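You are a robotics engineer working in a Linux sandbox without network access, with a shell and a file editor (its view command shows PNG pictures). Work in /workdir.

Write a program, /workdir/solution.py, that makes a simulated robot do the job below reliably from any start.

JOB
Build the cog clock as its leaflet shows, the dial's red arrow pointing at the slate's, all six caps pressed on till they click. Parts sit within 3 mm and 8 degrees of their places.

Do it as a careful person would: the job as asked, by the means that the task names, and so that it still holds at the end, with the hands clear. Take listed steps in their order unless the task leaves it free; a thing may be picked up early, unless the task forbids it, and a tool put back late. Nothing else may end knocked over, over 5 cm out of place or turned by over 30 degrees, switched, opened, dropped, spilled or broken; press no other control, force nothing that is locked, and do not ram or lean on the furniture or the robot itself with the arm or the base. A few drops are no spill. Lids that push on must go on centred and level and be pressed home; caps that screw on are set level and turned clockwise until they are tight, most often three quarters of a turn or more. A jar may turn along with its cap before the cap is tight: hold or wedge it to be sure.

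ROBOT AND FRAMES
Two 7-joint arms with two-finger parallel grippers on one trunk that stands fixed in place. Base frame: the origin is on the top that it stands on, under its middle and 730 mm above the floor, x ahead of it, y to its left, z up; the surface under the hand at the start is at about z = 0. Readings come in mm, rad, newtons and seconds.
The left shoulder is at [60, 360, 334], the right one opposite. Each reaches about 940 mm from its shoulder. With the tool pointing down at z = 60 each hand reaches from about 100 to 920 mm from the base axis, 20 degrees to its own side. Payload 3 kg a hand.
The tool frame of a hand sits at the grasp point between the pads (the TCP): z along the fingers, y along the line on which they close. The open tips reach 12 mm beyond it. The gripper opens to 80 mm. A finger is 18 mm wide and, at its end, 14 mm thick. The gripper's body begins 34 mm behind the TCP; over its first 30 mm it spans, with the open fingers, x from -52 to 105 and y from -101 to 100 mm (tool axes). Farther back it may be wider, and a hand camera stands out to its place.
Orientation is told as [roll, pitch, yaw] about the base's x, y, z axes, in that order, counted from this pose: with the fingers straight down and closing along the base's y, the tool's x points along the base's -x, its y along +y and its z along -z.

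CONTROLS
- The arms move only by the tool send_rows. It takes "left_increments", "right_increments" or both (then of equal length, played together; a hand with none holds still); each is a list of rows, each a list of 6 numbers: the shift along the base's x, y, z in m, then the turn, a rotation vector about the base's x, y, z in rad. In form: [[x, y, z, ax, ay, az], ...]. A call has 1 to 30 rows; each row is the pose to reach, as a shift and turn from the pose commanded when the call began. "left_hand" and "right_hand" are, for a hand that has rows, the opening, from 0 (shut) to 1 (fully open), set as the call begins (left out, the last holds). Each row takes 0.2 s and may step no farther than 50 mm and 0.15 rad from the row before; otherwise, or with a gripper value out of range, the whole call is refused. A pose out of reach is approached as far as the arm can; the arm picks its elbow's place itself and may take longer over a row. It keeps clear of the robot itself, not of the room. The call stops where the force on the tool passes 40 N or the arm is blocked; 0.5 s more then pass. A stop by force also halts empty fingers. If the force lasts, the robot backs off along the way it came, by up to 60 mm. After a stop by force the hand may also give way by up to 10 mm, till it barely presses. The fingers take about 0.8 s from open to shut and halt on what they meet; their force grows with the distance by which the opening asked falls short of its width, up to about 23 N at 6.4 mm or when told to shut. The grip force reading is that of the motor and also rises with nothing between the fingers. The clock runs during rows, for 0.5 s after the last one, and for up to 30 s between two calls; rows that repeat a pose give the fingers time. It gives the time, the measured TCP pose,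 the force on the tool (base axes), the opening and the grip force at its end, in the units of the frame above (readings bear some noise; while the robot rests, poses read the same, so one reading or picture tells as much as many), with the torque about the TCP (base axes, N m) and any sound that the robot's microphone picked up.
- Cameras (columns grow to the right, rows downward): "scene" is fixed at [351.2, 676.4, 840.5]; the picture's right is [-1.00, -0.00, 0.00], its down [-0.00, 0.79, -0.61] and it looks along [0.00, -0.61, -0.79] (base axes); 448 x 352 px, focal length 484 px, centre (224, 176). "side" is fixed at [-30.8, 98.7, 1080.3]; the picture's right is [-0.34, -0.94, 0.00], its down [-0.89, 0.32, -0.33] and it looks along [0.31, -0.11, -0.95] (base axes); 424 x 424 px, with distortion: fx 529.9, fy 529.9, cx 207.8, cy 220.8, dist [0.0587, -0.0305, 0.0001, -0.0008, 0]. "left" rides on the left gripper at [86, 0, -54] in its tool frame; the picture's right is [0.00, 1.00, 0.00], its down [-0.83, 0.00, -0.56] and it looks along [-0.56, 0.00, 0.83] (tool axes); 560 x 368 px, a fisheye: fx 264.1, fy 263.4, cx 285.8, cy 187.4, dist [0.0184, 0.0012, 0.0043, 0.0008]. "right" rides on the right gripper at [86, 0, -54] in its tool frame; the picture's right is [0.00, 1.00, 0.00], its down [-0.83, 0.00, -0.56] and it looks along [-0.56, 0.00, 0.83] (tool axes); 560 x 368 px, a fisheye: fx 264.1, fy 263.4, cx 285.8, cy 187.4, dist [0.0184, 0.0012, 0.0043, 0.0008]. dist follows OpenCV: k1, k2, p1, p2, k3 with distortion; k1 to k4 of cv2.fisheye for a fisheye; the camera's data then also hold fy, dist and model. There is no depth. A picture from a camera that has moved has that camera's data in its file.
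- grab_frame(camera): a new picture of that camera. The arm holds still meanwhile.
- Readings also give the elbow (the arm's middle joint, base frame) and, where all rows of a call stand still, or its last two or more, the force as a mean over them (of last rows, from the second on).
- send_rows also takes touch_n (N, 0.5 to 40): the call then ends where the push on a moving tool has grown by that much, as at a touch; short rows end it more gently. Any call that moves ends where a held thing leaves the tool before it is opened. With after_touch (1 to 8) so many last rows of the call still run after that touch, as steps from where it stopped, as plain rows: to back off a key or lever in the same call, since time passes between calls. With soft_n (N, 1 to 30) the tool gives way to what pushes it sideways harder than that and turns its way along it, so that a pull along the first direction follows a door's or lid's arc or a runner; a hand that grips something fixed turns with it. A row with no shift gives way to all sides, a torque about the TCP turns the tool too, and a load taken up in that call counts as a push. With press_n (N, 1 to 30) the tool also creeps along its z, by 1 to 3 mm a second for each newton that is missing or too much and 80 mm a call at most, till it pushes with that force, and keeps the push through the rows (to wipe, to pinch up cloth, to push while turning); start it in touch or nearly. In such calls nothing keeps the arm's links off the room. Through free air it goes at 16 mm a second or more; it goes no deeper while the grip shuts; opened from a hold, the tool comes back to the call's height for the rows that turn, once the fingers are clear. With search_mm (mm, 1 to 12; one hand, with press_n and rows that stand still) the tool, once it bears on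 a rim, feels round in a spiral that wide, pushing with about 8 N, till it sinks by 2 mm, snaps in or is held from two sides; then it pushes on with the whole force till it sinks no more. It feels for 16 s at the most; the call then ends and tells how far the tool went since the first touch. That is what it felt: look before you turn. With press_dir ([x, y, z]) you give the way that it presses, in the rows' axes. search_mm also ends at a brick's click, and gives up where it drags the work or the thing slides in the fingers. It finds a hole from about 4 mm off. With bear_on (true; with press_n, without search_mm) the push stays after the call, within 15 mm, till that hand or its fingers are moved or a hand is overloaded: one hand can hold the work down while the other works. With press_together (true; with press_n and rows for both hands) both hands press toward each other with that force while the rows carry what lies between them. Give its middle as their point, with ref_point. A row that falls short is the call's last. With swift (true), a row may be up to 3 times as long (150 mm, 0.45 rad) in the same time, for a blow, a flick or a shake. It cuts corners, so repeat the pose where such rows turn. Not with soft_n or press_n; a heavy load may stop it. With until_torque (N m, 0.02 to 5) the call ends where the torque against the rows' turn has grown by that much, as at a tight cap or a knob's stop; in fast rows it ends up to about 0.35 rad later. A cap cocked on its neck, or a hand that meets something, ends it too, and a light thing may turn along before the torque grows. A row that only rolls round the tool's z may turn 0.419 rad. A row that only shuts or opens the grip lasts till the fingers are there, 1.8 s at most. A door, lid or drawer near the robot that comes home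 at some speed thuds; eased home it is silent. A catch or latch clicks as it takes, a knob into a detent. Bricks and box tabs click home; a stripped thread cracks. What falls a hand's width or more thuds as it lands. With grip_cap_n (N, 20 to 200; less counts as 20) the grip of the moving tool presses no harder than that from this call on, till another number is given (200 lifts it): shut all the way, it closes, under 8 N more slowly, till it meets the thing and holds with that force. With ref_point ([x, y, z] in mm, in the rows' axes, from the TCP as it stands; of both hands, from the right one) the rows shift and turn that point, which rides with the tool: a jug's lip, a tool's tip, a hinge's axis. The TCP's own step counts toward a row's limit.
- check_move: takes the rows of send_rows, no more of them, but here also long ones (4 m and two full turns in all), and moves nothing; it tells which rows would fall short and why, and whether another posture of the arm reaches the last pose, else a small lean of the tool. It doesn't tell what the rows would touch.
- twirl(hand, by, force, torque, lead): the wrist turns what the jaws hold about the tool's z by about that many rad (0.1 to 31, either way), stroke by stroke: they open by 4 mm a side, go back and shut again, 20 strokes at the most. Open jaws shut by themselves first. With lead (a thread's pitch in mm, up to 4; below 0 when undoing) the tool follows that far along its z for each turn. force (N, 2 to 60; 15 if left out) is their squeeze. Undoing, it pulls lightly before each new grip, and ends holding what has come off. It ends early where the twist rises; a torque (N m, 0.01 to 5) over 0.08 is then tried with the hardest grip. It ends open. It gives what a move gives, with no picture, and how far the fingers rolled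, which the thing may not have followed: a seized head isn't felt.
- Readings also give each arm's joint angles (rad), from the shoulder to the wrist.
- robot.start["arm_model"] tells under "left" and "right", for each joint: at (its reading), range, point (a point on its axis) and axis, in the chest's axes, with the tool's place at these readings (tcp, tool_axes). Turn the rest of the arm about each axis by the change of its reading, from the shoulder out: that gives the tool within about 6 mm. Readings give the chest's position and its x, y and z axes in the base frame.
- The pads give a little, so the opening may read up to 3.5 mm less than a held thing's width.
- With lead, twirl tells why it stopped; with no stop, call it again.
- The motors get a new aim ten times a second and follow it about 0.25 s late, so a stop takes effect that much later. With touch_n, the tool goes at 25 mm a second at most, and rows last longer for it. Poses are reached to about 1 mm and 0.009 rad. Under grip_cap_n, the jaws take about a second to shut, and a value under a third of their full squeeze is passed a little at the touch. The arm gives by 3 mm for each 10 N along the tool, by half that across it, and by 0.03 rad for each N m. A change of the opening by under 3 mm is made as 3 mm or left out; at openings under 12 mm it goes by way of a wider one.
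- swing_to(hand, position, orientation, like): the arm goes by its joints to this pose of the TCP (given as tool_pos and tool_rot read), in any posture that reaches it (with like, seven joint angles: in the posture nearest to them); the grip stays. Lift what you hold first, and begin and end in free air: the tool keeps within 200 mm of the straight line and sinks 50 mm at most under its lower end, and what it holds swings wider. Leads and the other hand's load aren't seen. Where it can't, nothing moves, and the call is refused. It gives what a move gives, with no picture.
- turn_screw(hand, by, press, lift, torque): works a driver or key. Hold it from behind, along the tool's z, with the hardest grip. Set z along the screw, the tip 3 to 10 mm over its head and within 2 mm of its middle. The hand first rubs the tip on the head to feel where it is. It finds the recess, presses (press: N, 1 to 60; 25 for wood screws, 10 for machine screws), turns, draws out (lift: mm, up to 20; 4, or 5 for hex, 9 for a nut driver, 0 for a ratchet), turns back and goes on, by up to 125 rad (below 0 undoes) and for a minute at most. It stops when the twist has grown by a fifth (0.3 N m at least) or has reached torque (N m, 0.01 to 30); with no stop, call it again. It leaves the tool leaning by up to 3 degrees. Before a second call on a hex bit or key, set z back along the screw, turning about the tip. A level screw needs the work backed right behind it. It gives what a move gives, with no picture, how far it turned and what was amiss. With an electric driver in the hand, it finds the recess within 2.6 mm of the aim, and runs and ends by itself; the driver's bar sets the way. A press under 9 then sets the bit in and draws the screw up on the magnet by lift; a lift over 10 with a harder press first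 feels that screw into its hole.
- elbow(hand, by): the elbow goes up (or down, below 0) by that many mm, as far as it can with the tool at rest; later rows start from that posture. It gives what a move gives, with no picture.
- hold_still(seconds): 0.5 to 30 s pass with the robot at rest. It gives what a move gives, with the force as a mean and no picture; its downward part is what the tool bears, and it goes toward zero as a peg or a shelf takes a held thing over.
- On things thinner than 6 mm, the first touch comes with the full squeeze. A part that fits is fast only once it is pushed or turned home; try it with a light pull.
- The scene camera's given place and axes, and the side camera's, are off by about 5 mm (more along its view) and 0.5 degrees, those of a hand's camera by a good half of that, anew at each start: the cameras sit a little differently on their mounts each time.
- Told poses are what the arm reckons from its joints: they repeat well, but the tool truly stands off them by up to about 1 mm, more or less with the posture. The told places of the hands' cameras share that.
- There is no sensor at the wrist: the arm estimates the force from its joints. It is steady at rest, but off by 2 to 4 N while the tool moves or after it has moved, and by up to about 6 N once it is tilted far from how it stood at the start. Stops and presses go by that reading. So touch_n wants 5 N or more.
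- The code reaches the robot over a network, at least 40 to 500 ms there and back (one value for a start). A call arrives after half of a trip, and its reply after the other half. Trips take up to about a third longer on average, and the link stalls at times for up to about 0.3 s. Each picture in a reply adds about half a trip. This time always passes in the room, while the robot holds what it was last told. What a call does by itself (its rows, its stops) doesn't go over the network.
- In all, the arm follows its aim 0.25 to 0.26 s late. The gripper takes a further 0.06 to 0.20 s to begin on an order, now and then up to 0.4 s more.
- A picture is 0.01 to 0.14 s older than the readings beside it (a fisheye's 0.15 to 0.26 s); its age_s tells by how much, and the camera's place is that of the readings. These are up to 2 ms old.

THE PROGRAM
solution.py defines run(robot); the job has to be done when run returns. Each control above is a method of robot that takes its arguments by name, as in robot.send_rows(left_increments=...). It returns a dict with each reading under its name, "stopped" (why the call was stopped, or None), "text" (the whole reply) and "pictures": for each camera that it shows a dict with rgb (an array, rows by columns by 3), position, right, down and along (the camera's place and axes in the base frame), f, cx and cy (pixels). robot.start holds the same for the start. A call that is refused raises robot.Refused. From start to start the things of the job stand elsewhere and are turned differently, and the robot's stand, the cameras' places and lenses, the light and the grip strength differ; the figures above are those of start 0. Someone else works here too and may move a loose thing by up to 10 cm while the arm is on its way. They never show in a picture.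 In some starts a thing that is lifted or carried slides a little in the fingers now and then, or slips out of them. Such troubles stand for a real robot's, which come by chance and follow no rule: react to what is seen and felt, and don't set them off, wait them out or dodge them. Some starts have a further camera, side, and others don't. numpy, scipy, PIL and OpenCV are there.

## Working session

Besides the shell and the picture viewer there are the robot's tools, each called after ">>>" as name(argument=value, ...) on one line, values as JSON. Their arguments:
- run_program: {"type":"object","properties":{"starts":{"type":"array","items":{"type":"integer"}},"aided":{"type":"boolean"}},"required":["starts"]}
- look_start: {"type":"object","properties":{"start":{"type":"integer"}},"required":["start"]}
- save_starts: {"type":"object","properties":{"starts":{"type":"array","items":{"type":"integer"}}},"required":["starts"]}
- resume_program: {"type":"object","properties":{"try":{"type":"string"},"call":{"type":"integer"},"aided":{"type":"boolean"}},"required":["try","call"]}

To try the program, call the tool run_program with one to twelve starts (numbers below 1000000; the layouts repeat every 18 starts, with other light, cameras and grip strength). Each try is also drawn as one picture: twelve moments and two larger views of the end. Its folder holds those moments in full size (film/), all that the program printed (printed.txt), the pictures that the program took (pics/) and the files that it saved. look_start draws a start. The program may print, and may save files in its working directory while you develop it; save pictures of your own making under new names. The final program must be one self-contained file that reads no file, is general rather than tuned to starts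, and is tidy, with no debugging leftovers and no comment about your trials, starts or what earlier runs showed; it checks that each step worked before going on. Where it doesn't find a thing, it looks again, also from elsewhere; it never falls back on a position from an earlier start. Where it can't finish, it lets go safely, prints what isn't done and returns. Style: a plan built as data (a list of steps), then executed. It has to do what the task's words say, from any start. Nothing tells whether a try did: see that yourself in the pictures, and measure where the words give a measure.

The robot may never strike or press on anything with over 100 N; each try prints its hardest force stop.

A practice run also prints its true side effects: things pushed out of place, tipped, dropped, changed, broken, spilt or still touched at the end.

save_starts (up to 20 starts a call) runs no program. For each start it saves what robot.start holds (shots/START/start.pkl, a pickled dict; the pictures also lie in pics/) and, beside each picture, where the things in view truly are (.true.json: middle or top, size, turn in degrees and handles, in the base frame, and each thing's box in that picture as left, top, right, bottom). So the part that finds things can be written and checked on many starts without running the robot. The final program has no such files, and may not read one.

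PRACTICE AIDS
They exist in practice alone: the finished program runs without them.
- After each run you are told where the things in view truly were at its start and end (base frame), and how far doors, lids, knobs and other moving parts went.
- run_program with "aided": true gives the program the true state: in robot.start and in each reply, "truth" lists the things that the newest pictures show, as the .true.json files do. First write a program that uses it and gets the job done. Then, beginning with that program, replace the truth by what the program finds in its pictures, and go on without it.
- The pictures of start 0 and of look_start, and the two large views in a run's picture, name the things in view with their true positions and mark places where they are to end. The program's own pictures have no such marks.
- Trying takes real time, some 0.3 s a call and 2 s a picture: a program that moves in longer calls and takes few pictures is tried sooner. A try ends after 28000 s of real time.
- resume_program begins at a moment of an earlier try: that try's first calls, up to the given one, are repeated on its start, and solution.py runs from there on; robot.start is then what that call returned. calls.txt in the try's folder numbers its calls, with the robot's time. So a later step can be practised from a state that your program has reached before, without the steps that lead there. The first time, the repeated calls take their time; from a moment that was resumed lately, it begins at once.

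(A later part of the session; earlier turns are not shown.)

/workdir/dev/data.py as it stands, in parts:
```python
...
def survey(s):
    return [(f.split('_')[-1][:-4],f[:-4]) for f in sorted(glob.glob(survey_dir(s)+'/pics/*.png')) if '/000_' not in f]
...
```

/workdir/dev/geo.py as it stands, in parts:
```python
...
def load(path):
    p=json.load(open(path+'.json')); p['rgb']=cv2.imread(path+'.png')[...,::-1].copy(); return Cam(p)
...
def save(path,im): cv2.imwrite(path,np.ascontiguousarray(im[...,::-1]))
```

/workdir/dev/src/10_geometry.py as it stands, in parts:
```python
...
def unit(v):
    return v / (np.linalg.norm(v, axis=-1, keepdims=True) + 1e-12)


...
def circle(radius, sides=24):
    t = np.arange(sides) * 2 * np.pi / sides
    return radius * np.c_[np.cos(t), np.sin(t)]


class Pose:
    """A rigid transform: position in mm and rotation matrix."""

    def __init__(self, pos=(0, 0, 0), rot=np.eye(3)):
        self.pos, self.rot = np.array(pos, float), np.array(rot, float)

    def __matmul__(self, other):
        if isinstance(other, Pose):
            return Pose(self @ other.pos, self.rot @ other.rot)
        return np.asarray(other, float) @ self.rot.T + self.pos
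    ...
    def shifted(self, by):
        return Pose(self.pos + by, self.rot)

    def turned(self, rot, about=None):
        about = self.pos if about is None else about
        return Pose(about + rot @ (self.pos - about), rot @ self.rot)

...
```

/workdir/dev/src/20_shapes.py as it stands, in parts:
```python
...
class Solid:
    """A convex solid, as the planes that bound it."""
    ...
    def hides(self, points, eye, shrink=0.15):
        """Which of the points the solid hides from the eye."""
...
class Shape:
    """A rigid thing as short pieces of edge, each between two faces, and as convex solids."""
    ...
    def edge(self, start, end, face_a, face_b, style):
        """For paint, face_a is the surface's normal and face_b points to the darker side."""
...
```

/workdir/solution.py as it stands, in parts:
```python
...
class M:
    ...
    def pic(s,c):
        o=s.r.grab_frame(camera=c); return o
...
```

View /workdir/view/a.png

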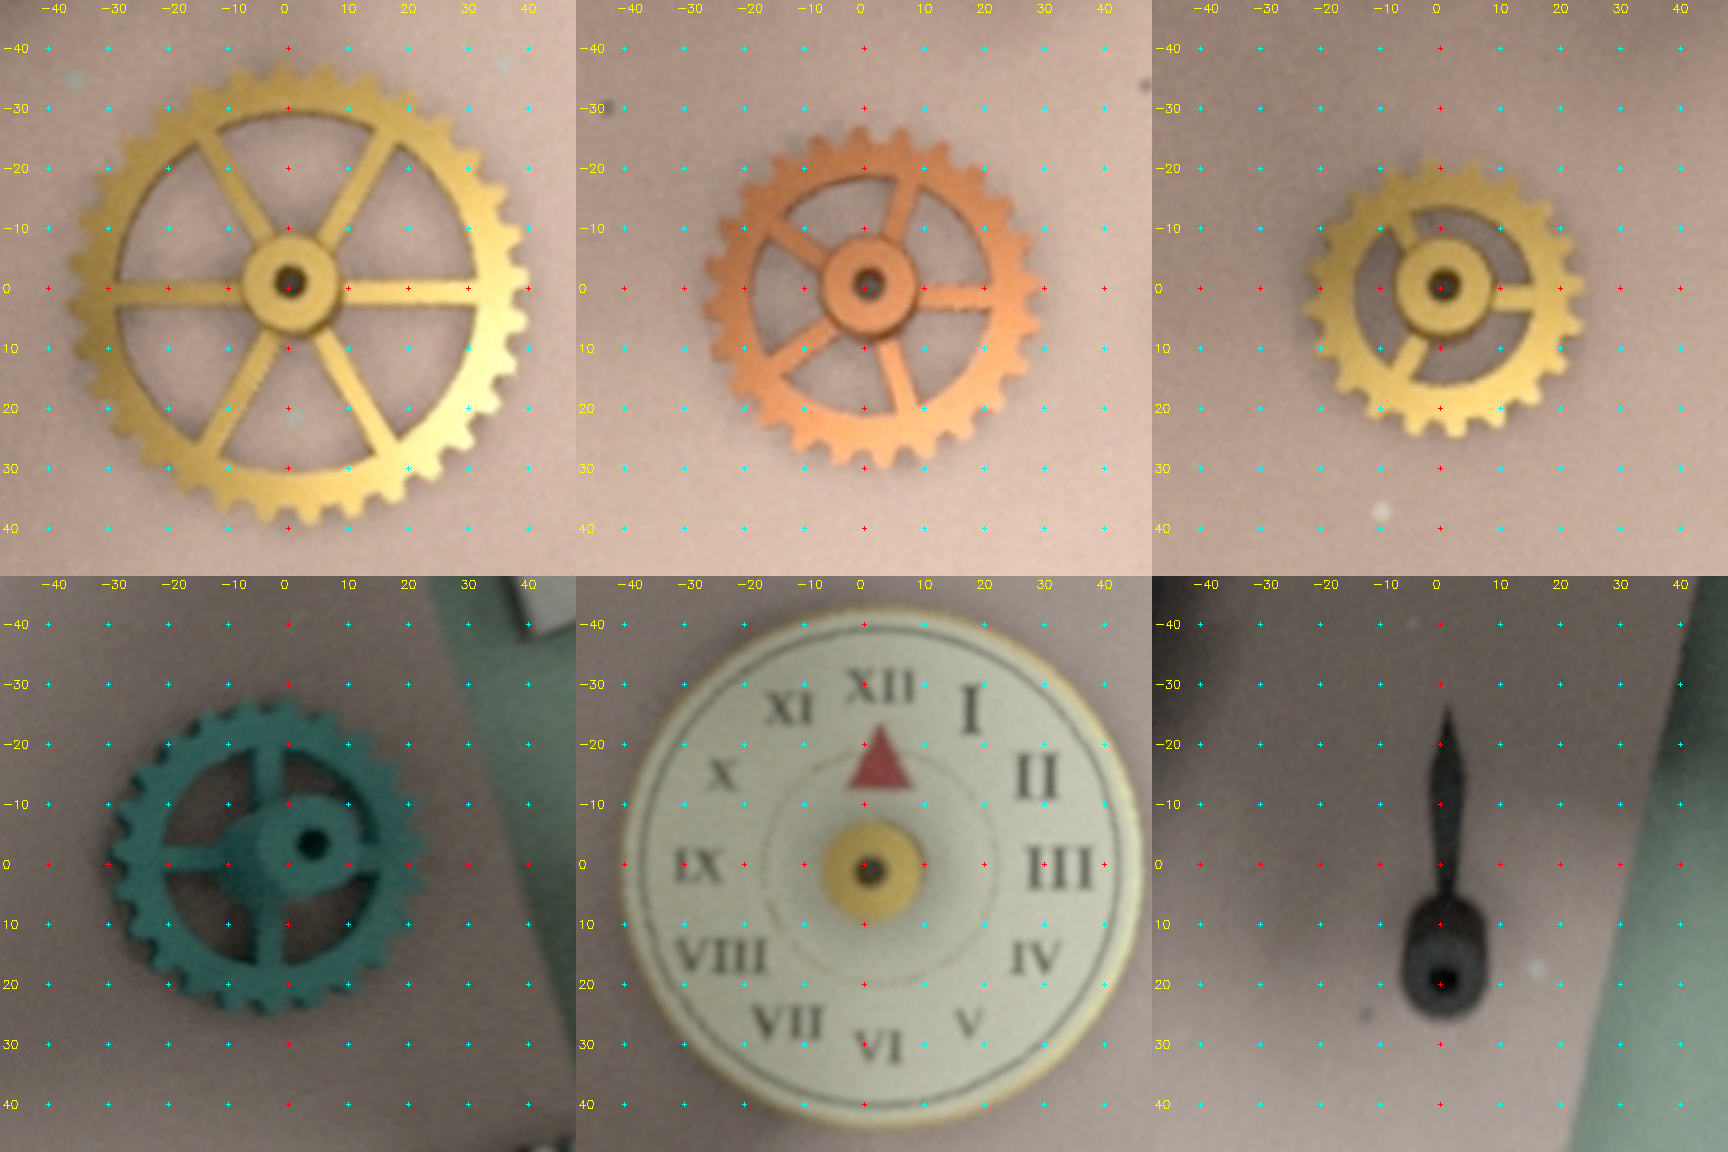

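```bash
cd /workdir; cat > dev/src/30_vision.py <<'E'
# ---------------------------------------------------------------- pictures

CAMERA_MOUNT = Pose([86, 0, -54], np.c_[Y, [-0.8268, 0, -0.5625], [-0.5625, 0, 0.8268]])
PAD_HALF, PAD_THICK, PAD_TOP, PAD_TIP = 8.8, 9.0, -5.2, 12.0


def mirrored_boxes(low, high, opening):
    """A box on one finger, given from the pad's face outward, and its twin on the other finger."""
    low, high = np.add(low, Y * opening / 2), np.add(high, Y * opening / 2)
    return [(low, high), (np.array([low[0], -high[1], low[2]]), np.array([high[0], -low[1], high[2]]))]


def finger_boxes(opening):
    pieces = [([-9, 0, -6], [9, 14, 12]), ([-9, 5, -14], [9, 21, -6]), ([-10, 9, -22], [10, 26, -14]), ([-10.5, 3, -34], [10.5, 26.5, -22])]
    return [box for low, high in pieces for box in mirrored_boxes(low, high, opening)]


BODY_BOXES = [(np.array(low), np.array(high)) for low, high in [
    ([-19, -101, -46], [19, 101, -34]), ([-32, -104, -105], [32, 104, -46]), ([-53, -23, -88], [-28, 23, -41]),
    ([20, -15, -105], [96, 15, -62]), ([72, -15, -82], [106, 15, -42]), ([-46, -46, -210], [46, 46, -105])]]


def sample(image, pixels, kind=cv2.INTER_LINEAR):
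    pixels = np.ascontiguousarray(pixels, np.float32)
    grid = pixels if pixels.ndim == 3 else pixels[:, None]
    values = cv2.remap(image, grid, None, kind, borderMode=cv2.BORDER_REPLICATE)
    return values if pixels.ndim == 3 else values[:, 0]


class View:
    """A picture from a hand's fisheye camera.

    The mount is the camera's true place on the tool. Colours are kept as tint (log of red and of blue over
    green), which shadows hardly change, and as light (log of brightness).
    """

    def __init__(self, picture, opening, mount=CAMERA_MOUNT):
        axes = np.array([picture["right"], picture["down"], picture["along"]], float).T
        self.tool = Pose(picture["position"], Rotation.from_matrix(axes).as_matrix()) @ CAMERA_MOUNT.inv
        self.pose = self.tool @ mount
        self.opening = opening
        self.focal = np.array([picture["f"], picture["fy"]])
        self.centre = np.array([picture["cx"], picture["cy"]])
        self.lens = np.r_[picture["dist"][::-1], 1]
        rgb = np.asarray(picture["rgb"], np.float32)
        self.size = np.array(rgb.shape[1::-1])
        logs = np.log(cv2.GaussianBlur(rgb, (0, 0), 0.7) + 4)
        self.tint = np.dstack([logs[..., 0] - logs[..., 1], logs[..., 2] - logs[..., 1]])
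        self.light = logs.mean(axis=2)
        self.slopes = self.colour_slopes(rgb)
        self.blockers = [(Solid.box(*box), self.tool) for box in finger_boxes(opening) + BODY_BOXES[:1]]

    @staticmethod
    def colour_slopes(rgb):
        """Gradients of brightness and of two colour contrasts, relative to the brightness around."""
        around = cv2.GaussianBlur(rgb, (0, 0), 2.0) + 14
        smooth = cv2.GaussianBlur(rgb, (0, 0), 0.6)
        mix = np.array([[1 / 3, 1 / 3, 1 / 3], [2, -2, 0], [0, -1.4, 1.4]], np.float32)
        return [(cv2.Scharr(smooth, -1, dx, 1 - dx, scale=1 / 32) / around) @ mix.T for dx in (1, 0)]

    def project(self, points):
        q = (np.asarray(points, float) - self.pose.pos) @ self.pose.rot
        r = np.hypot(q[..., 0], q[..., 1]) + 1e-9
        theta = np.arctan2(r, q[..., 2])
        return self.centre + self.focal * q[..., :2] * (theta * np.polyval(self.lens, theta ** 2) / r)[..., None]

    def rays(self, pixels):
        xy = (np.asarray(pixels, float) - self.centre) / self.focal
        bent = np.linalg.norm(xy, axis=-1) + 1e-9
        theta = bent
        for _ in range(6):
            theta = bent / np.polyval(self.lens, theta ** 2)
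        return np.concatenate([xy * (np.sin(theta) / bent)[..., None], np.cos(theta)[..., None]], -1) @ self.pose.rot.T

    def on_level(self, pixels, z):
        """Where the rays of these pixels meet the level plane at height z."""
        rays = self.rays(pixels)
        return self.pose.pos + rays * ((z - self.pose.pos[2]) / np.minimum(rays[..., 2], -1e-3))[..., None]

    def in_frame(self, pixels, border=4):
        inside = np.all((pixels > border) & (pixels < self.size - 1 - border), axis=-1)
        return inside & (np.linalg.norm((pixels - self.centre) / self.focal, axis=-1) < 1.02)

    def sees(self, points, blockers=()):
        seen = self.in_frame(self.project(points))
        for solid, pose in [*self.blockers, *blockers]:
            back = pose.inv
            seen[seen] = ~solid.hides(back @ points[seen], back @ self.pose.pos)
        return seen


# ---------------------------------------------------------------- fitting a shape to pictures


class Trace:
    """The edges of a shape at a pose that one view should show, and how strongly it shows edges beside them."""

    STEP = 0.5

    def __init__(self, shape, pose, view, blockers, reach, colour=None):
        eye = pose.inv @ view.pose.pos
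        to_eye = unit(eye - shape.points)
        facing_a, facing_b = (shape.face_a * to_eye).sum(1), (shape.face_b * to_eye).sum(1)
        paint = shape.style == Shape.PAINT
        outline = ((facing_a > 0) != (facing_b > 0)) & ~paint
        crease = (shape.style == Shape.CREASE) & (np.minimum(facing_a, facing_b) > 0.1)
        keep = np.flatnonzero(outline | crease | (paint & (facing_a > 0.2)))
        for solid in shape.solids:
            keep = keep[~solid.hides(shape.points[keep], eye)]
        keep = keep[view.sees(pose @ shape.points[keep], blockers)]
        self.count = len(keep)
        if not self.count:
            return
        self.outline, self.paint = outline[keep], paint[keep]
        across = unit(np.cross(to_eye[keep], shape.along[keep]))
        outward = shape.face_b[keep] + shape.face_a[keep] * ~self.paint[:, None]
        self.across = (across * np.where((across * outward).sum(1) < 0, -1, 1)[:, None]) @ pose.rot.T
        self.points = pose @ shape.points[keep]
        pixels = view.project(self.points)
        normal = view.project(self.points + self.across) - pixels
        self.scale = np.linalg.norm(normal, axis=1)
        self.length = np.linalg.norm(view.project(self.points + shape.along[keep] @ pose.rot.T) - pixels, axis=1)
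        normal = unit(normal)[:, None]
        self.offsets = np.arange(-reach, reach + 0.01, self.STEP)
        lines = pixels[:, None] + self.offsets[:, None] * normal
        gx, gy = (sample(slope, lines, cv2.INTER_CUBIC) for slope in view.slopes)
        over, beside = gx * normal[..., :1] + gy * normal[..., 1:], gy * normal[..., :1] - gx * normal[..., 1:]
        self.strength = np.maximum(np.linalg.norm(over, axis=2) - 0.6 * np.linalg.norm(beside, axis=2), 0)
        self.strength[self.paint[:, None] & (over[..., 0] > 0)] = 0
        self.belief = self.strength ** 2 / (self.strength ** 2 + 0.04 ** 2)
        if colour:
            own = 0.15 + 0.85 * colour.likeness(sample(view.tint, lines - 1.5 * normal))
            if colour.dark:
                own = own * np.where(over[..., 0] > 0, 1, 0.3)
            self.belief[self.outline] *= own[self.outline]

    def matches(self):
        """For each piece of edge: how many pixels off its best match lies, and the trust in that match."""
        s = self.strength
        peak = (s[:, 1:-1] >= s[:, :-2]) & (s[:, 1:-1] > s[:, 2:])
        near = np.exp(-0.5 * (self.offsets[1:-1] / (0.6 * self.offsets[-1])) ** 2)
        merit = peak * self.belief[:, 1:-1] * near
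        rows, best = np.arange(self.count), (merit * s[:, 1:-1] ** 0.3).argmax(axis=1) + 1
        before, top, after = s[rows, best - 1], s[rows, best], s[rows, best + 1]
        fine = np.clip(0.5 * (after - before) / (2 * top - before - after + 1e-9), -0.5, 0.5)
        return self.offsets[best] + self.STEP * fine, self.belief[rows, best] * (merit.max(axis=1) > 0)


FREE = np.eye(6)
FLAT = FREE[:, [0, 1, 5]]
SHIFT = FREE[:, :3]


def fit(shape, pose, views, reaches, blockers=(), colour=None, freedom=FREE):
    """Moves the pose, within the given freedom, till the shape's edges lie on edges in the views."""
    for reach in reaches:
        normal, pull = np.diag([2, 2, 2, 150, 150, 150.0]), np.zeros(6)
        traces = [trace for view in views if (trace := Trace(shape, pose, view, blockers, reach, colour)).count]
        if not traces:
            break
        middle = np.vstack([trace.points for trace in traces]).mean(axis=0)
        slope = np.vstack([np.c_[t.across, np.cross(t.points - middle, t.across)] * t.scale[:, None] for t in traces])
        offset, trust = np.hstack([trace.matches() for trace in traces])
        trust = trust * np.hstack([t.length * np.where(t.outline | t.paint, 1, 0.4) for t in traces])
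        step = np.zeros(6)
        for width in (reach, reach / 2, reach / 4):
            weight = trust / (1 + ((offset - slope @ step) / width) ** 2)
            system = freedom.T @ (normal + slope.T @ (slope * weight[:, None])) @ freedom
            step = freedom @ np.linalg.solve(system, freedom.T @ (pull + slope.T @ (weight * offset)))
        pose = pose.turned(Rotation.from_rotvec(step[3:]).as_matrix(), middle).shifted(step[:3])
    return pose


def agreement(shape, pose, views, blockers=(), colour=None, slack=0.6):
    """How well the views bear out a pose: the net length of edge found, and the share of its outline found."""
    net = found = sought = 0.0
    for view in views:
        trace = Trace(shape, pose, view, blockers, 2.5, colour)
        if trace.count:
            offset, trust = trace.matches()
            match = trust * np.exp(-0.5 * (offset / slack) ** 2)
            firm = trace.outline | trace.paint
            net += trace.length @ np.where(firm, match - 0.4, 0.6 * (match - 0.25))
            found += trace.length[firm] @ match[firm]
            sought += trace.length[firm].sum()
    return net, found / (sought + 5)


def pad_shape(opening):
    """The edges of the dark finger pads that stand out in the hand's own pictures."""
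    shape = Shape(1.5)
    for side in (-1, 1):
        inner, back = side * (opening / 2 + 2.5), side * (opening / 2 + PAD_THICK)
        shape.edge([PAD_HALF, back, PAD_TOP + 1], [PAD_HALF, back, PAD_TIP - 1], X, -side * Y, Shape.PAINT)
        shape.edge([1 - PAD_HALF, back, PAD_TOP], [PAD_HALF - 1, back, PAD_TOP], -Z, -side * Y, Shape.PAINT)
        shape.edge([PAD_HALF, inner, PAD_TIP], [PAD_HALF, back - side, PAD_TIP], X, -Z, Shape.PAINT)
        shape.edge([-PAD_HALF, inner, PAD_TOP], [-PAD_HALF, back - side, PAD_TOP], -Z, X, Shape.PAINT)
    return shape


E
cat > dev/build.py <<'E'
import glob,sys
def build(extra=None,out='/workdir/solution.py',upto=99):
    src=''.join(open(f).read() for f in sorted(glob.glob('/workdir/dev/src/*.py')) if int(f.split('/')[-1][:2])<=upto)
    if extra: src+='\n\n'+open(extra).read()
    open(out,'w').write(src.rstrip()+'\n')
if __name__=='__main__':
    build(out='/workdir/dev/lib.py')
    if len(sys.argv)>1: build(None if sys.argv[1]=='final' else sys.argv[1])
E
python dev/build.py; cat > dev/draw.py <<'E'
import numpy as np, cv2
import lib
def overlay(view,rgb,items,centre,half,zoom=None,blockers=(),size=280,text=None,gamma=0.7):
    """items: [(shape,pose,colour)], crop about world point centre with half-width in mm"""
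    c=view.project(centre); h=max(12,half*view.focal[0]/np.linalg.norm(centre-view.pose.pos)); z=size/(2*h)
    M=np.array([[-z,0,size/2+c[0]*z],[0,-z,size/2+c[1]*z]])
    im=cv2.warpAffine((255*(rgb/255.)**gamma).astype(np.uint8),M,(size,size),flags=cv2.INTER_CUBIC)
    for shape,pose,col in items:
        t=lib.Trace(shape,pose,view,blockers,1)
        if t.count:
            for p in view.project(t.points)@M[:,:2].T+M[:,2]: cv2.circle(im,(int(p[0]*16),int(p[1]*16)),14,col,-1,cv2.LINE_AA,4)
    if text:
        for i,l in enumerate(text.split('\n')): cv2.putText(im,l,(2,12+13*i),0,0.42,(255,255,0),1,cv2.LINE_AA)
    return im
def grid(ims,path,cols=6):
    ims=list(ims)
    while len(ims)%cols: ims.append(np.zeros_like(ims[0]))
    cv2.imwrite(path,np.vstack([np.hstack(ims[i:i+cols]) for i in range(0,len(ims),cols)])[...,::-1])
E
cat > /tmp/a.py <<'E'
import sys; sys.path.insert(0,'dev')
from lib import *; import lib,data,draw
np.set_printoptions(precision=2,suppress=True,linewidth=200)
ims=[];res=[]
for s in range(18):
  for h in('left','right'):
    out=[]
    for f in [f for a,f in data.survey(s) if a==h]:
        p=data.pic(f); v=View(p,80); v.blockers=[]
        sh=pad_shape(80); q=fit(sh,v.tool,[v],[12,12,8,6,4,3,2,2],freedom=SHIFT)
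        out.append(np.r_[(v.tool.inv@q).pos,agreement(sh,q,[v])[1]])
    out=np.array(out); print(s,h,np.median(out,0),out.std(0)); res.append(np.median(out,0))
    if s<3: ims+=[draw.overlay(v,p['rgb'],[(sh,q,(255,0,0))],v.tool@[0,y,0],20) for y in(-45,45)]
draw.grid(ims,'view/a.png'); print(np.mean(res,0),np.std(res,0))
E
python /tmp/a.py
```

```text
0 left [ 2.02  1.32 -1.56  0.63] [0.   0.01 0.03 0.  ]
0 right [-0.01 -1.29 -2.27  0.61] [0.03 0.02 0.03 0.01]
1 left [-1.05  1.72  1.73  0.61] [0.02 0.01 0.05 0.  ]
1 right [-1.48 -0.53  1.97  0.6 ] [0.02 0.01 0.04 0.01]
2 left [ 2.07 -0.47 -4.65  0.63] [0.03 0.02 0.04 0.02]
2 right [ 1.74 -3.87  1.44  0.58] [0.03 0.01 0.04 0.01]
3 left [-2.06 -0.13  4.34  0.59] [0.01 0.02 0.05 0.02]
3 right [ 0.06  0.15 -2.09  0.62] [0.02 0.01 0.01 0.01]
4 left [1.33 0.28 0.6  0.59] [0.03 0.01 0.06 0.01]
4 right [-1.71 -0.81  1.85  0.6 ] [0.05 0.01 0.05 0.01]
5 left [-2.43 -1.32 -1.56  0.6 ] [0.04 0.   0.07 0.03]
5 right [ 2.64 -0.82  0.98  0.61] [0.   0.01 0.02 0.01]
6 left [ 1.25  0.91 -1.33  0.62] [0.02 0.01 0.04 0.01]
6 right [0.89 0.47 0.76 0.57] [0.02 0.01 0.03 0.02]
7 left [-0.38 -0.75  2.18  0.61] [0.03 0.02 0.04 0.01]
7 right [ 1.95  0.13 -0.49  0.59] [0.01 0.01 0.02 0.  ]
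8 left [1.38 2.95 3.96 0.6 ] [0.03 0.01 0.03 0.01]
8 right [-1.39  3.06  1.19  0.47] [3.59 2.46 1.75 0.07]
9 left [ 2.18 -1.1  -2.11  0.62] [0.02 0.01 0.04 0.01]
9 right [0.7  0.6  3.16 0.61] [0.06 0.01 0.07 0.01]
10 left [-0.78  2.56 -5.39  0.64] [0.04 0.01 0.05 0.03]
10 right [ 0.08  1.51 -0.9   0.6 ] [0.03 0.01 0.05 0.01]
11 left [-1.72  1.49  2.94  0.6 ] [0.03 0.01 0.01 0.01]
11 right [-1.85 -1.94  3.24  0.6 ] [0.05 0.02 0.02 0.02]
12 left [ 2.16 -0.32  1.58  0.55] [0.03 0.02 0.11 0.01]
12 right [ 0.83 -2.4   1.18  0.6 ] [0.03 0.01 0.03 0.01]
13 left [ 0.66 -2.64  6.21  0.59] [0.04 0.01 0.06 0.01]
13 right [-0.19  0.53  2.27  0.6 ] [0.01 0.   0.01 0.01]
14 left [ 1.01 -0.34  0.04  0.6 ] [0.06 0.02 0.09 0.01]
14 right [ 3.06  0.44 -1.29  0.58] [0.04 0.01 0.05 0.01]
15 left [ 4.22 -1.6   0.55  0.63] [0.03 0.01 0.04 0.01]
15 right [ 2.   -1.94 -1.26  0.64] [0.03 0.01 0.04 0.02]
16 left [ 2.84 -0.35 -2.31  0.61] [0.01 0.02 0.03 0.02]
16 right [-0.16  2.23 -1.73  0.62] [0.04 0.01 0.04 0.01]
17 left [ 0.79 -0.99 -0.48  0.62] [0.05 0.01 0.06 0.01]
17 right [ 1.39 -0.17 -2.82  0.62] [0.04 0.01 0.04 0.01]
[ 0.61 -0.1   0.28  0.6 ] [1.62 1.55 2.48 0.03]
```

View /workdir/view/a.png

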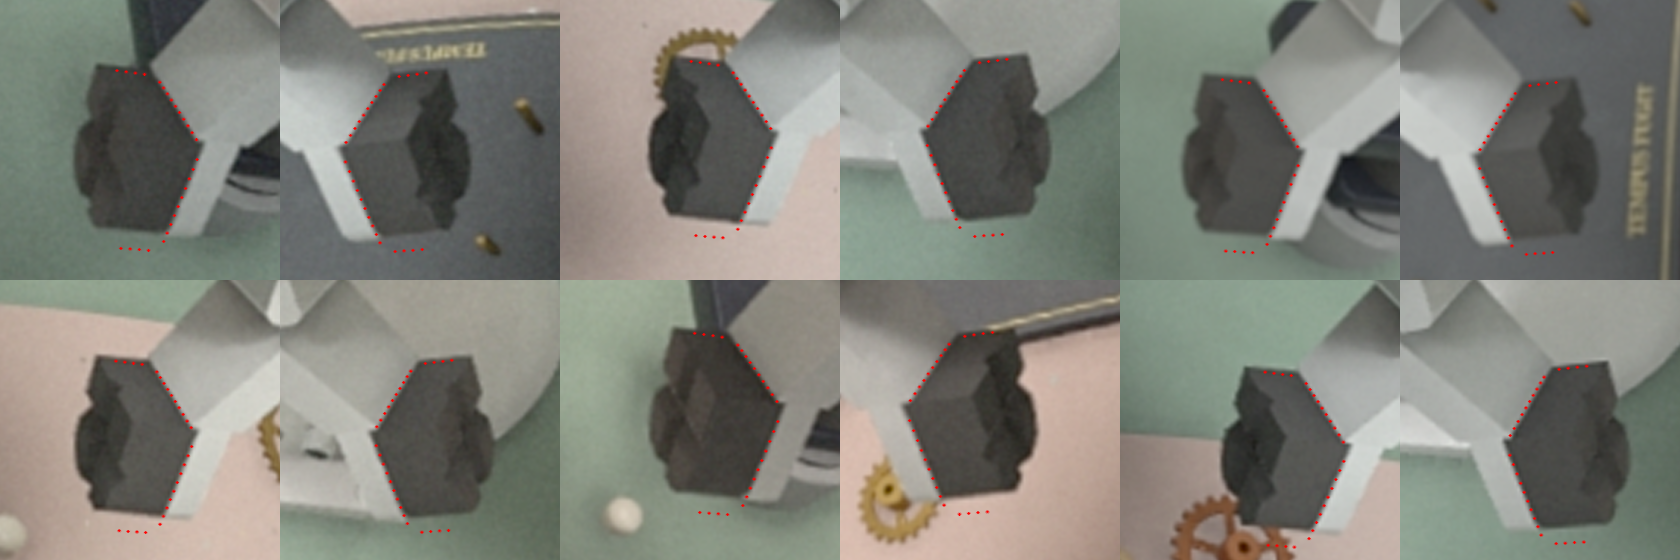

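```bash
cd /workdir; cat runs/005_start1/solution.py | sed -n '22,60p'; cat runs/007_start1/solution.py | sed -n '22,60p'; grep -o "w [0-9.]* " runs/007_start1/printed.txt | tr '\n' ' '; ls runs/005_start1/pics | grep png; python dev/ba_slate.py | tail -22
```

```text
    m=M(robot)
    m.go('right',[430,-300,250],rpy(0,-0.4,1.57))
    m.go('left',[430,80,230],rpy(0,0,0))
    m.go('right',[430,-100,240],rpy(0,-0.9,1.57)); m.pic('right'); m.pic('left')
    m.go('left',[430,50,230],rpy(0,0,0.78),grip=0.2); m.pic('right'); m.pic('left')
    m.go('left',[430,20,230],rpy(0,0,-1.57)); m.pic('right'); 
    m.go('left',[430,20,230],rpy(0,0,-1.57),grip=0,hold=5); m.pic('right');  m.pic('left')
    m.go('left',[430,-30,230],rpy(0,0,-1.57),grip=0.25,hold=5); m.pic('right');  m.pic('left')
    m.go('left',[430,-30,230],rpy(0,0,-1.57),grip=1,hold=5); m.pic('right')
    m.go('left',[430,60,230],rpy(0,0,-1.57),grip=0.25,hold=5)
    m.go('left',[430,60,230],rpy(0,0,0),grip=0.25,hold=5)
    m.go('right',[430,-100,215],rpy(0,-1.3,1.57)); m.pic('right')
    m.go('left',[430,0,260],rpy(0,0,0),grip=0.25,hold=5); m.pic('right')
    m.go('left',[430,40,300],rpy(0,0,0),grip=0.25,hold=5)
    m.go('left',[430,0,260],rpy(0,0.7,1.57),grip=0.25,hold=5); m.pic('right')
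    m=M(robot)
    np.set_printoptions(suppress=True)
    def rel(d,n=1,hold=1,grip=None,**kw):
        rows=[[float(v)*(i+1)/n/1000 for v in d]+[0,0,0] for i in range(n)]; rows+=[rows[-1]]*hold
        if grip is not None: kw['left_hand']=grip
        o=m.last=robot.send_rows(left_increments=rows,**kw)
        ex=[l for l in o['text'].split('\n') if not l.startswith(('left','right','chest','time'))]
        print('rel',d,kw,'->',o['left_tool_pos'],o['left_tool_rot'],'F',o['left_contact_force'],'w',o['left_gripper_width'],o['left_grasp_force'],o['stopped'],o['time'],ex)
    m.go('left',[330,203,80],grip=0.5)
    for i in range(2): rel([0,0,0])
    for d in [[.3,0,0]]*3+[[-.3,0,0]]*3+[[0,.3,0]]*3+[[0,-.3,0]]*3: rel(d)
    m.go('left',[330,203,28.5],rpy(0,0,0)); m.go('left',[330,203,28.5],rpy(0,0,0)); m.pic('left')
    rel([0,0,0],hold=5,grip=0); m.pic('left')
    m.go('left',[330,203,110]); m.pic('left')
    P=np.array([365-24,76,0.])
    m.go('left',P+[0,0,110],rpy(0,0,-1.3)); m.go('left',P+[0,0,72],rpy(0,0,-1.3));m.go('left',P+[0,0,72],rpy(0,0,-1.3)); m.pic('left')
    rel([0,0,-16],n=6,touch_n=5); m.pic('left')
    rel([0,0,0],press_n=8,search_mm=4); m.pic('left')
    rel([0,0,-25],n=8,touch_n=6); m.pic('left')
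    rel([0,0,0],hold=4,grip=0.35); m.pic('left')
    m.go('left',P+[0,0,110]); m.pic('left')
    m.go('left',[237,165,110],rpy(0,0,-1.0)); m.go('left',[237,165,27],rpy(0,0,-1.0)); m.go('left',[237,165,27],rpy(0,0,-1.0)); m.pic('left')
    rel([0,0,0],hold=5,grip=0); m.pic('left')
    m.go('left',[237,165,110]); m.pic('left')
    P=np.array([365+30,64,0.])
    m.go('left',P+[0,0,110],rpy(0,0,-2.0)); m.go('left',P+[0,0,62],rpy(0,0,-2.0));m.go('left',P+[0,0,62],rpy(0,0,-2.0)); m.pic('left')
    rel([0,0,-12],n=6,touch_n=5); m.pic('left')
    rel([0,0,0],press_n=20,search_mm=4); m.pic('left')
    rel([0,0,0],hold=4,grip=0.35); m.pic('left')
    m.go('left',P+[0,0,110]); m.pic('left')
w 40.0  w 40.0  w 40.0  w 40.0  w 40.0  w 40.0  w 40.0  w 40.0  w 40.0  w 40.0  w 40.0  w 40.0  w 40.0  w 40.0  w 40.0  w 40.0  w 40.0  w 15.1  w 15.1  w 15.1  w 15.1  w 15.1  w 15.1  w 15.1  w 2  w 2  w 15.1  w 2  w 2  w 28.1  w 28.1  w 28.1  w 28.1  w 28.1  w 14.8  w 14.8  w 14.8  w 14.8  w 14.8  w 14.8  w 7  w 7  w 14.8  w 2  w 2  w 28.1  w 28.1  000_left.png
000_right.png
000_scene.png
000_side.png
005_right.png
006_left.png
009_right.png
010_left.png
013_right.png
015_right.png
016_left.png
019_right.png
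020_left.png
022_right.png
028_right.png
030_right.png
034_right.png
  5.044e+01  5.244e+01]
2 1643 0.0638030017673121 [ 1.120e+02  7.880e+01  8.000e-02 -7.900e-01 -6.482e+01  3.058e+01
 -7.681e+01 -2.416e+01  6.254e+01 -3.418e+01  7.859e+01  1.718e+01
  5.044e+01  5.244e+01]
[[-0.72  0.92 -1.39 -0.06  0.05  0.04]
 [-0.93  0.79 -1.61 -0.03 -0.06  0.11]
 [-0.34  1.14 -1.52 -0.16 -0.16  0.04]
 [-0.51  1.37 -1.07 -0.07 -0.11  0.09]
 [-0.55  3.33 -1.24  0.17 -0.07  0.07]
 [-1.01  3.2  -1.03  0.13 -0.12 -0.01]
 [-0.73  1.76 -1.19 -0.04 -0.12  0.06]
 [-0.45  1.07 -1.69 -0.14 -0.18  0.05]]
[-0.0409  2.4641 -2.3147 -0.0005 -0.0032  0.0027 -0.1209  0.5116  2.9153
 -0.0011 -0.0004 -0.0022  0.9917]
[[ 0.34  0.52  0.01 -0.09  0.38  0.35]
 [ 0.05 -0.12  0.07 -0.02  0.1  -0.08]
 [-0.25  0.54  0.14 -0.37 -0.54 -0.07]
 [-0.14  0.19 -0.15 -0.26 -0.25 -0.11]
 [ 0.13 -0.3   0.08  0.51  0.14 -0.07]
 [ 0.67 -0.21 -0.14 -0.08  0.46  0.16]
 [-0.1  -0.13 -0.2  -0.08  0.02 -0.08]
 [-0.69 -0.5   0.19  0.07 -0.36 -0.07]]
```

```bash
cd /workdir; cat > /tmp/a.py <<'E'
import sys; sys.path.insert(0,'dev')
from geo import *
fs=['runs/005_start1/pics/006_left','runs/007_start1/pics/022_left','runs/007_start1/pics/044_left','runs/005_start1/pics/020_left','runs/005_start1/pics/016_left']
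out=[]
for f in fs:
    c=load(f); x0,x1,y0,y1=150,430,250,330
    im=(255*(c.rgb[y0:y1,x0:x1]/255.)**0.6).astype(np.uint8); z=6
    im=cv2.resize(im,None,fx=z,fy=z,interpolation=cv2.INTER_CUBIC)
    for x in range(x0,x1,10):
        cv2.putText(im,str(x),((x-x0)*z-8,12),0,0.4,(255,255,0))
        for y in range(y0,y1,10): cv2.circle(im,((x-x0)*z+3,(y-y0)*z+3),1,(255,0,0),-1)
    for y in range(y0,y1,10): cv2.putText(im,str(y),(0,(y-y0)*z+8),0,0.4,(255,255,0))
    out.append(im)
save('view/a.png',np.vstack([out[0],out[2],out[4]]))
E
python /tmp/a.py
```

```text
(no output)
```

View /workdir/view/a.png

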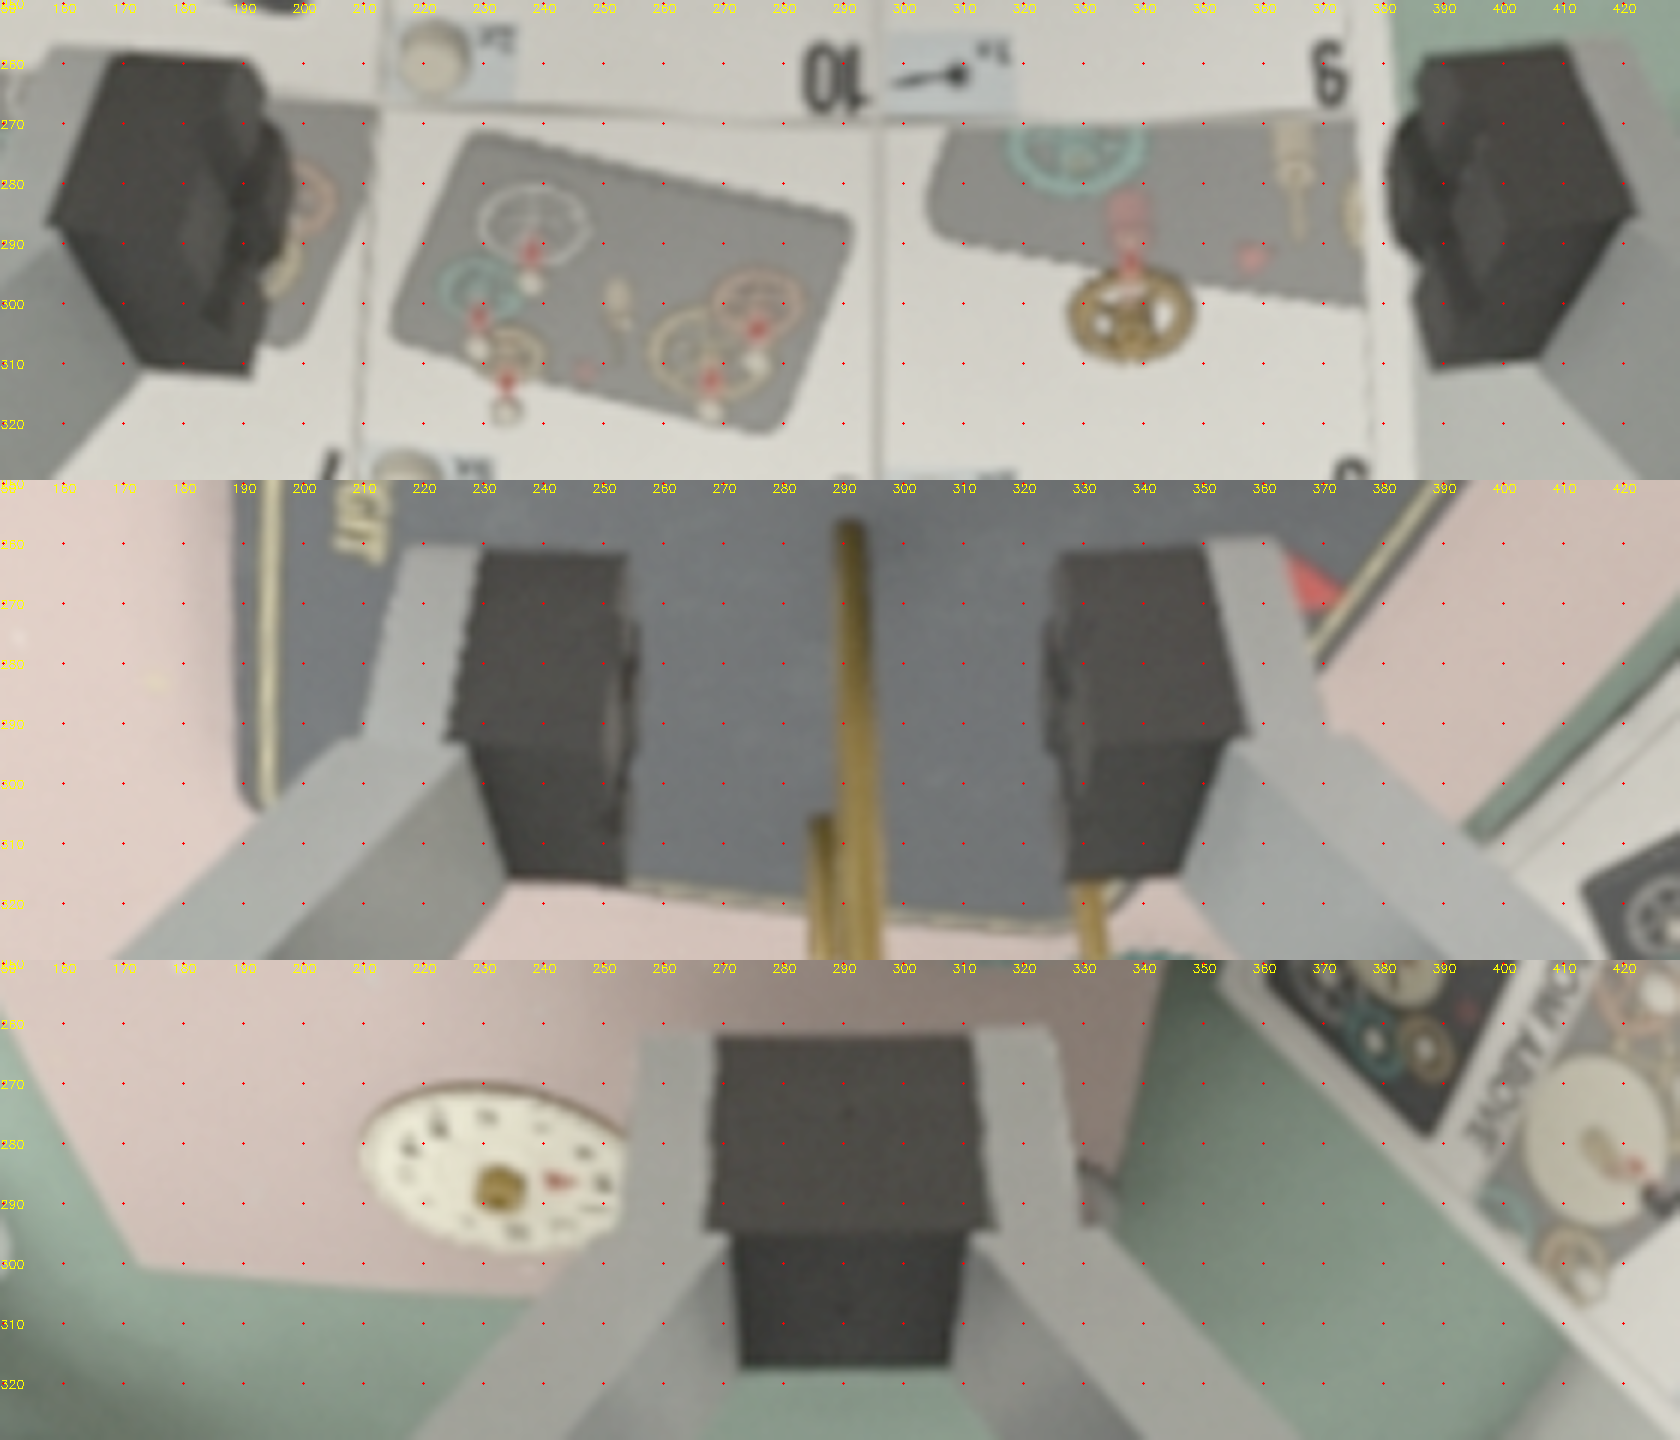

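```bash
cd /workdir; cat > /tmp/a.py <<'E'
import sys; sys.path.insert(0,'dev')
from lib import *; import lib,data,draw
from scipy.optimize import least_squares
np.set_printoptions(precision=2,suppress=True,linewidth=200)
v=View(data.pic('runs/005_start1/pics/006_left'),80); v.pose=CAMERA_MOUNT
O={80:[[(167.3,258.3),(157.3,286.2),(173.3,310.6)],[(410,256.5),(422,284.7),(405.6,309)]],
28.1:[[(229.5,260.8),(223.5,292.6),(233.8,316)],[(350,260.4),(357.3,292.3),(345.8,315.5)]],
0:[[(268.5,262.2),(266.6,294.5),(272.8,317.2)],[(311.4,262.2),(315.2,294.4),(307.8,317.2)]]}
def res(z):
    v.pose=CAMERA_MOUNT.turned(Rotation.from_rotvec(z[10:13]*[1,0,1]).as_matrix()).shifted([0,z[9],0]); r=[]
    for w,o in O.items():
        for s,px in zip((-1,1),o):
            P=z[:9].reshape(3,3).copy(); P[:,1]=s*(P[:,1]+w/2); r.append((v.project(P)-px).ravel())
    return np.concatenate(r)
r=least_squares(res,[9,8,12,9,8,-5,-9,8,-5,0,0,0,0]); print(r.x[:9].reshape(3,3),r.x[9],np.degrees(r.x[10:]),abs(r.fun).max())
E
python /tmp/a.py
```

```text
[[ 9.6   8.19  9.04]
 [ 8.96  8.43 -4.78]
 [-6.67  6.94 -5.52]] -1.9944026156584551 [   -0.26 -1413.42    -0.08] 1.4110100602973148
```

```bash
cd /workdir; python dev/ba_slate.py >/dev/null
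```

```text
(no output)
```

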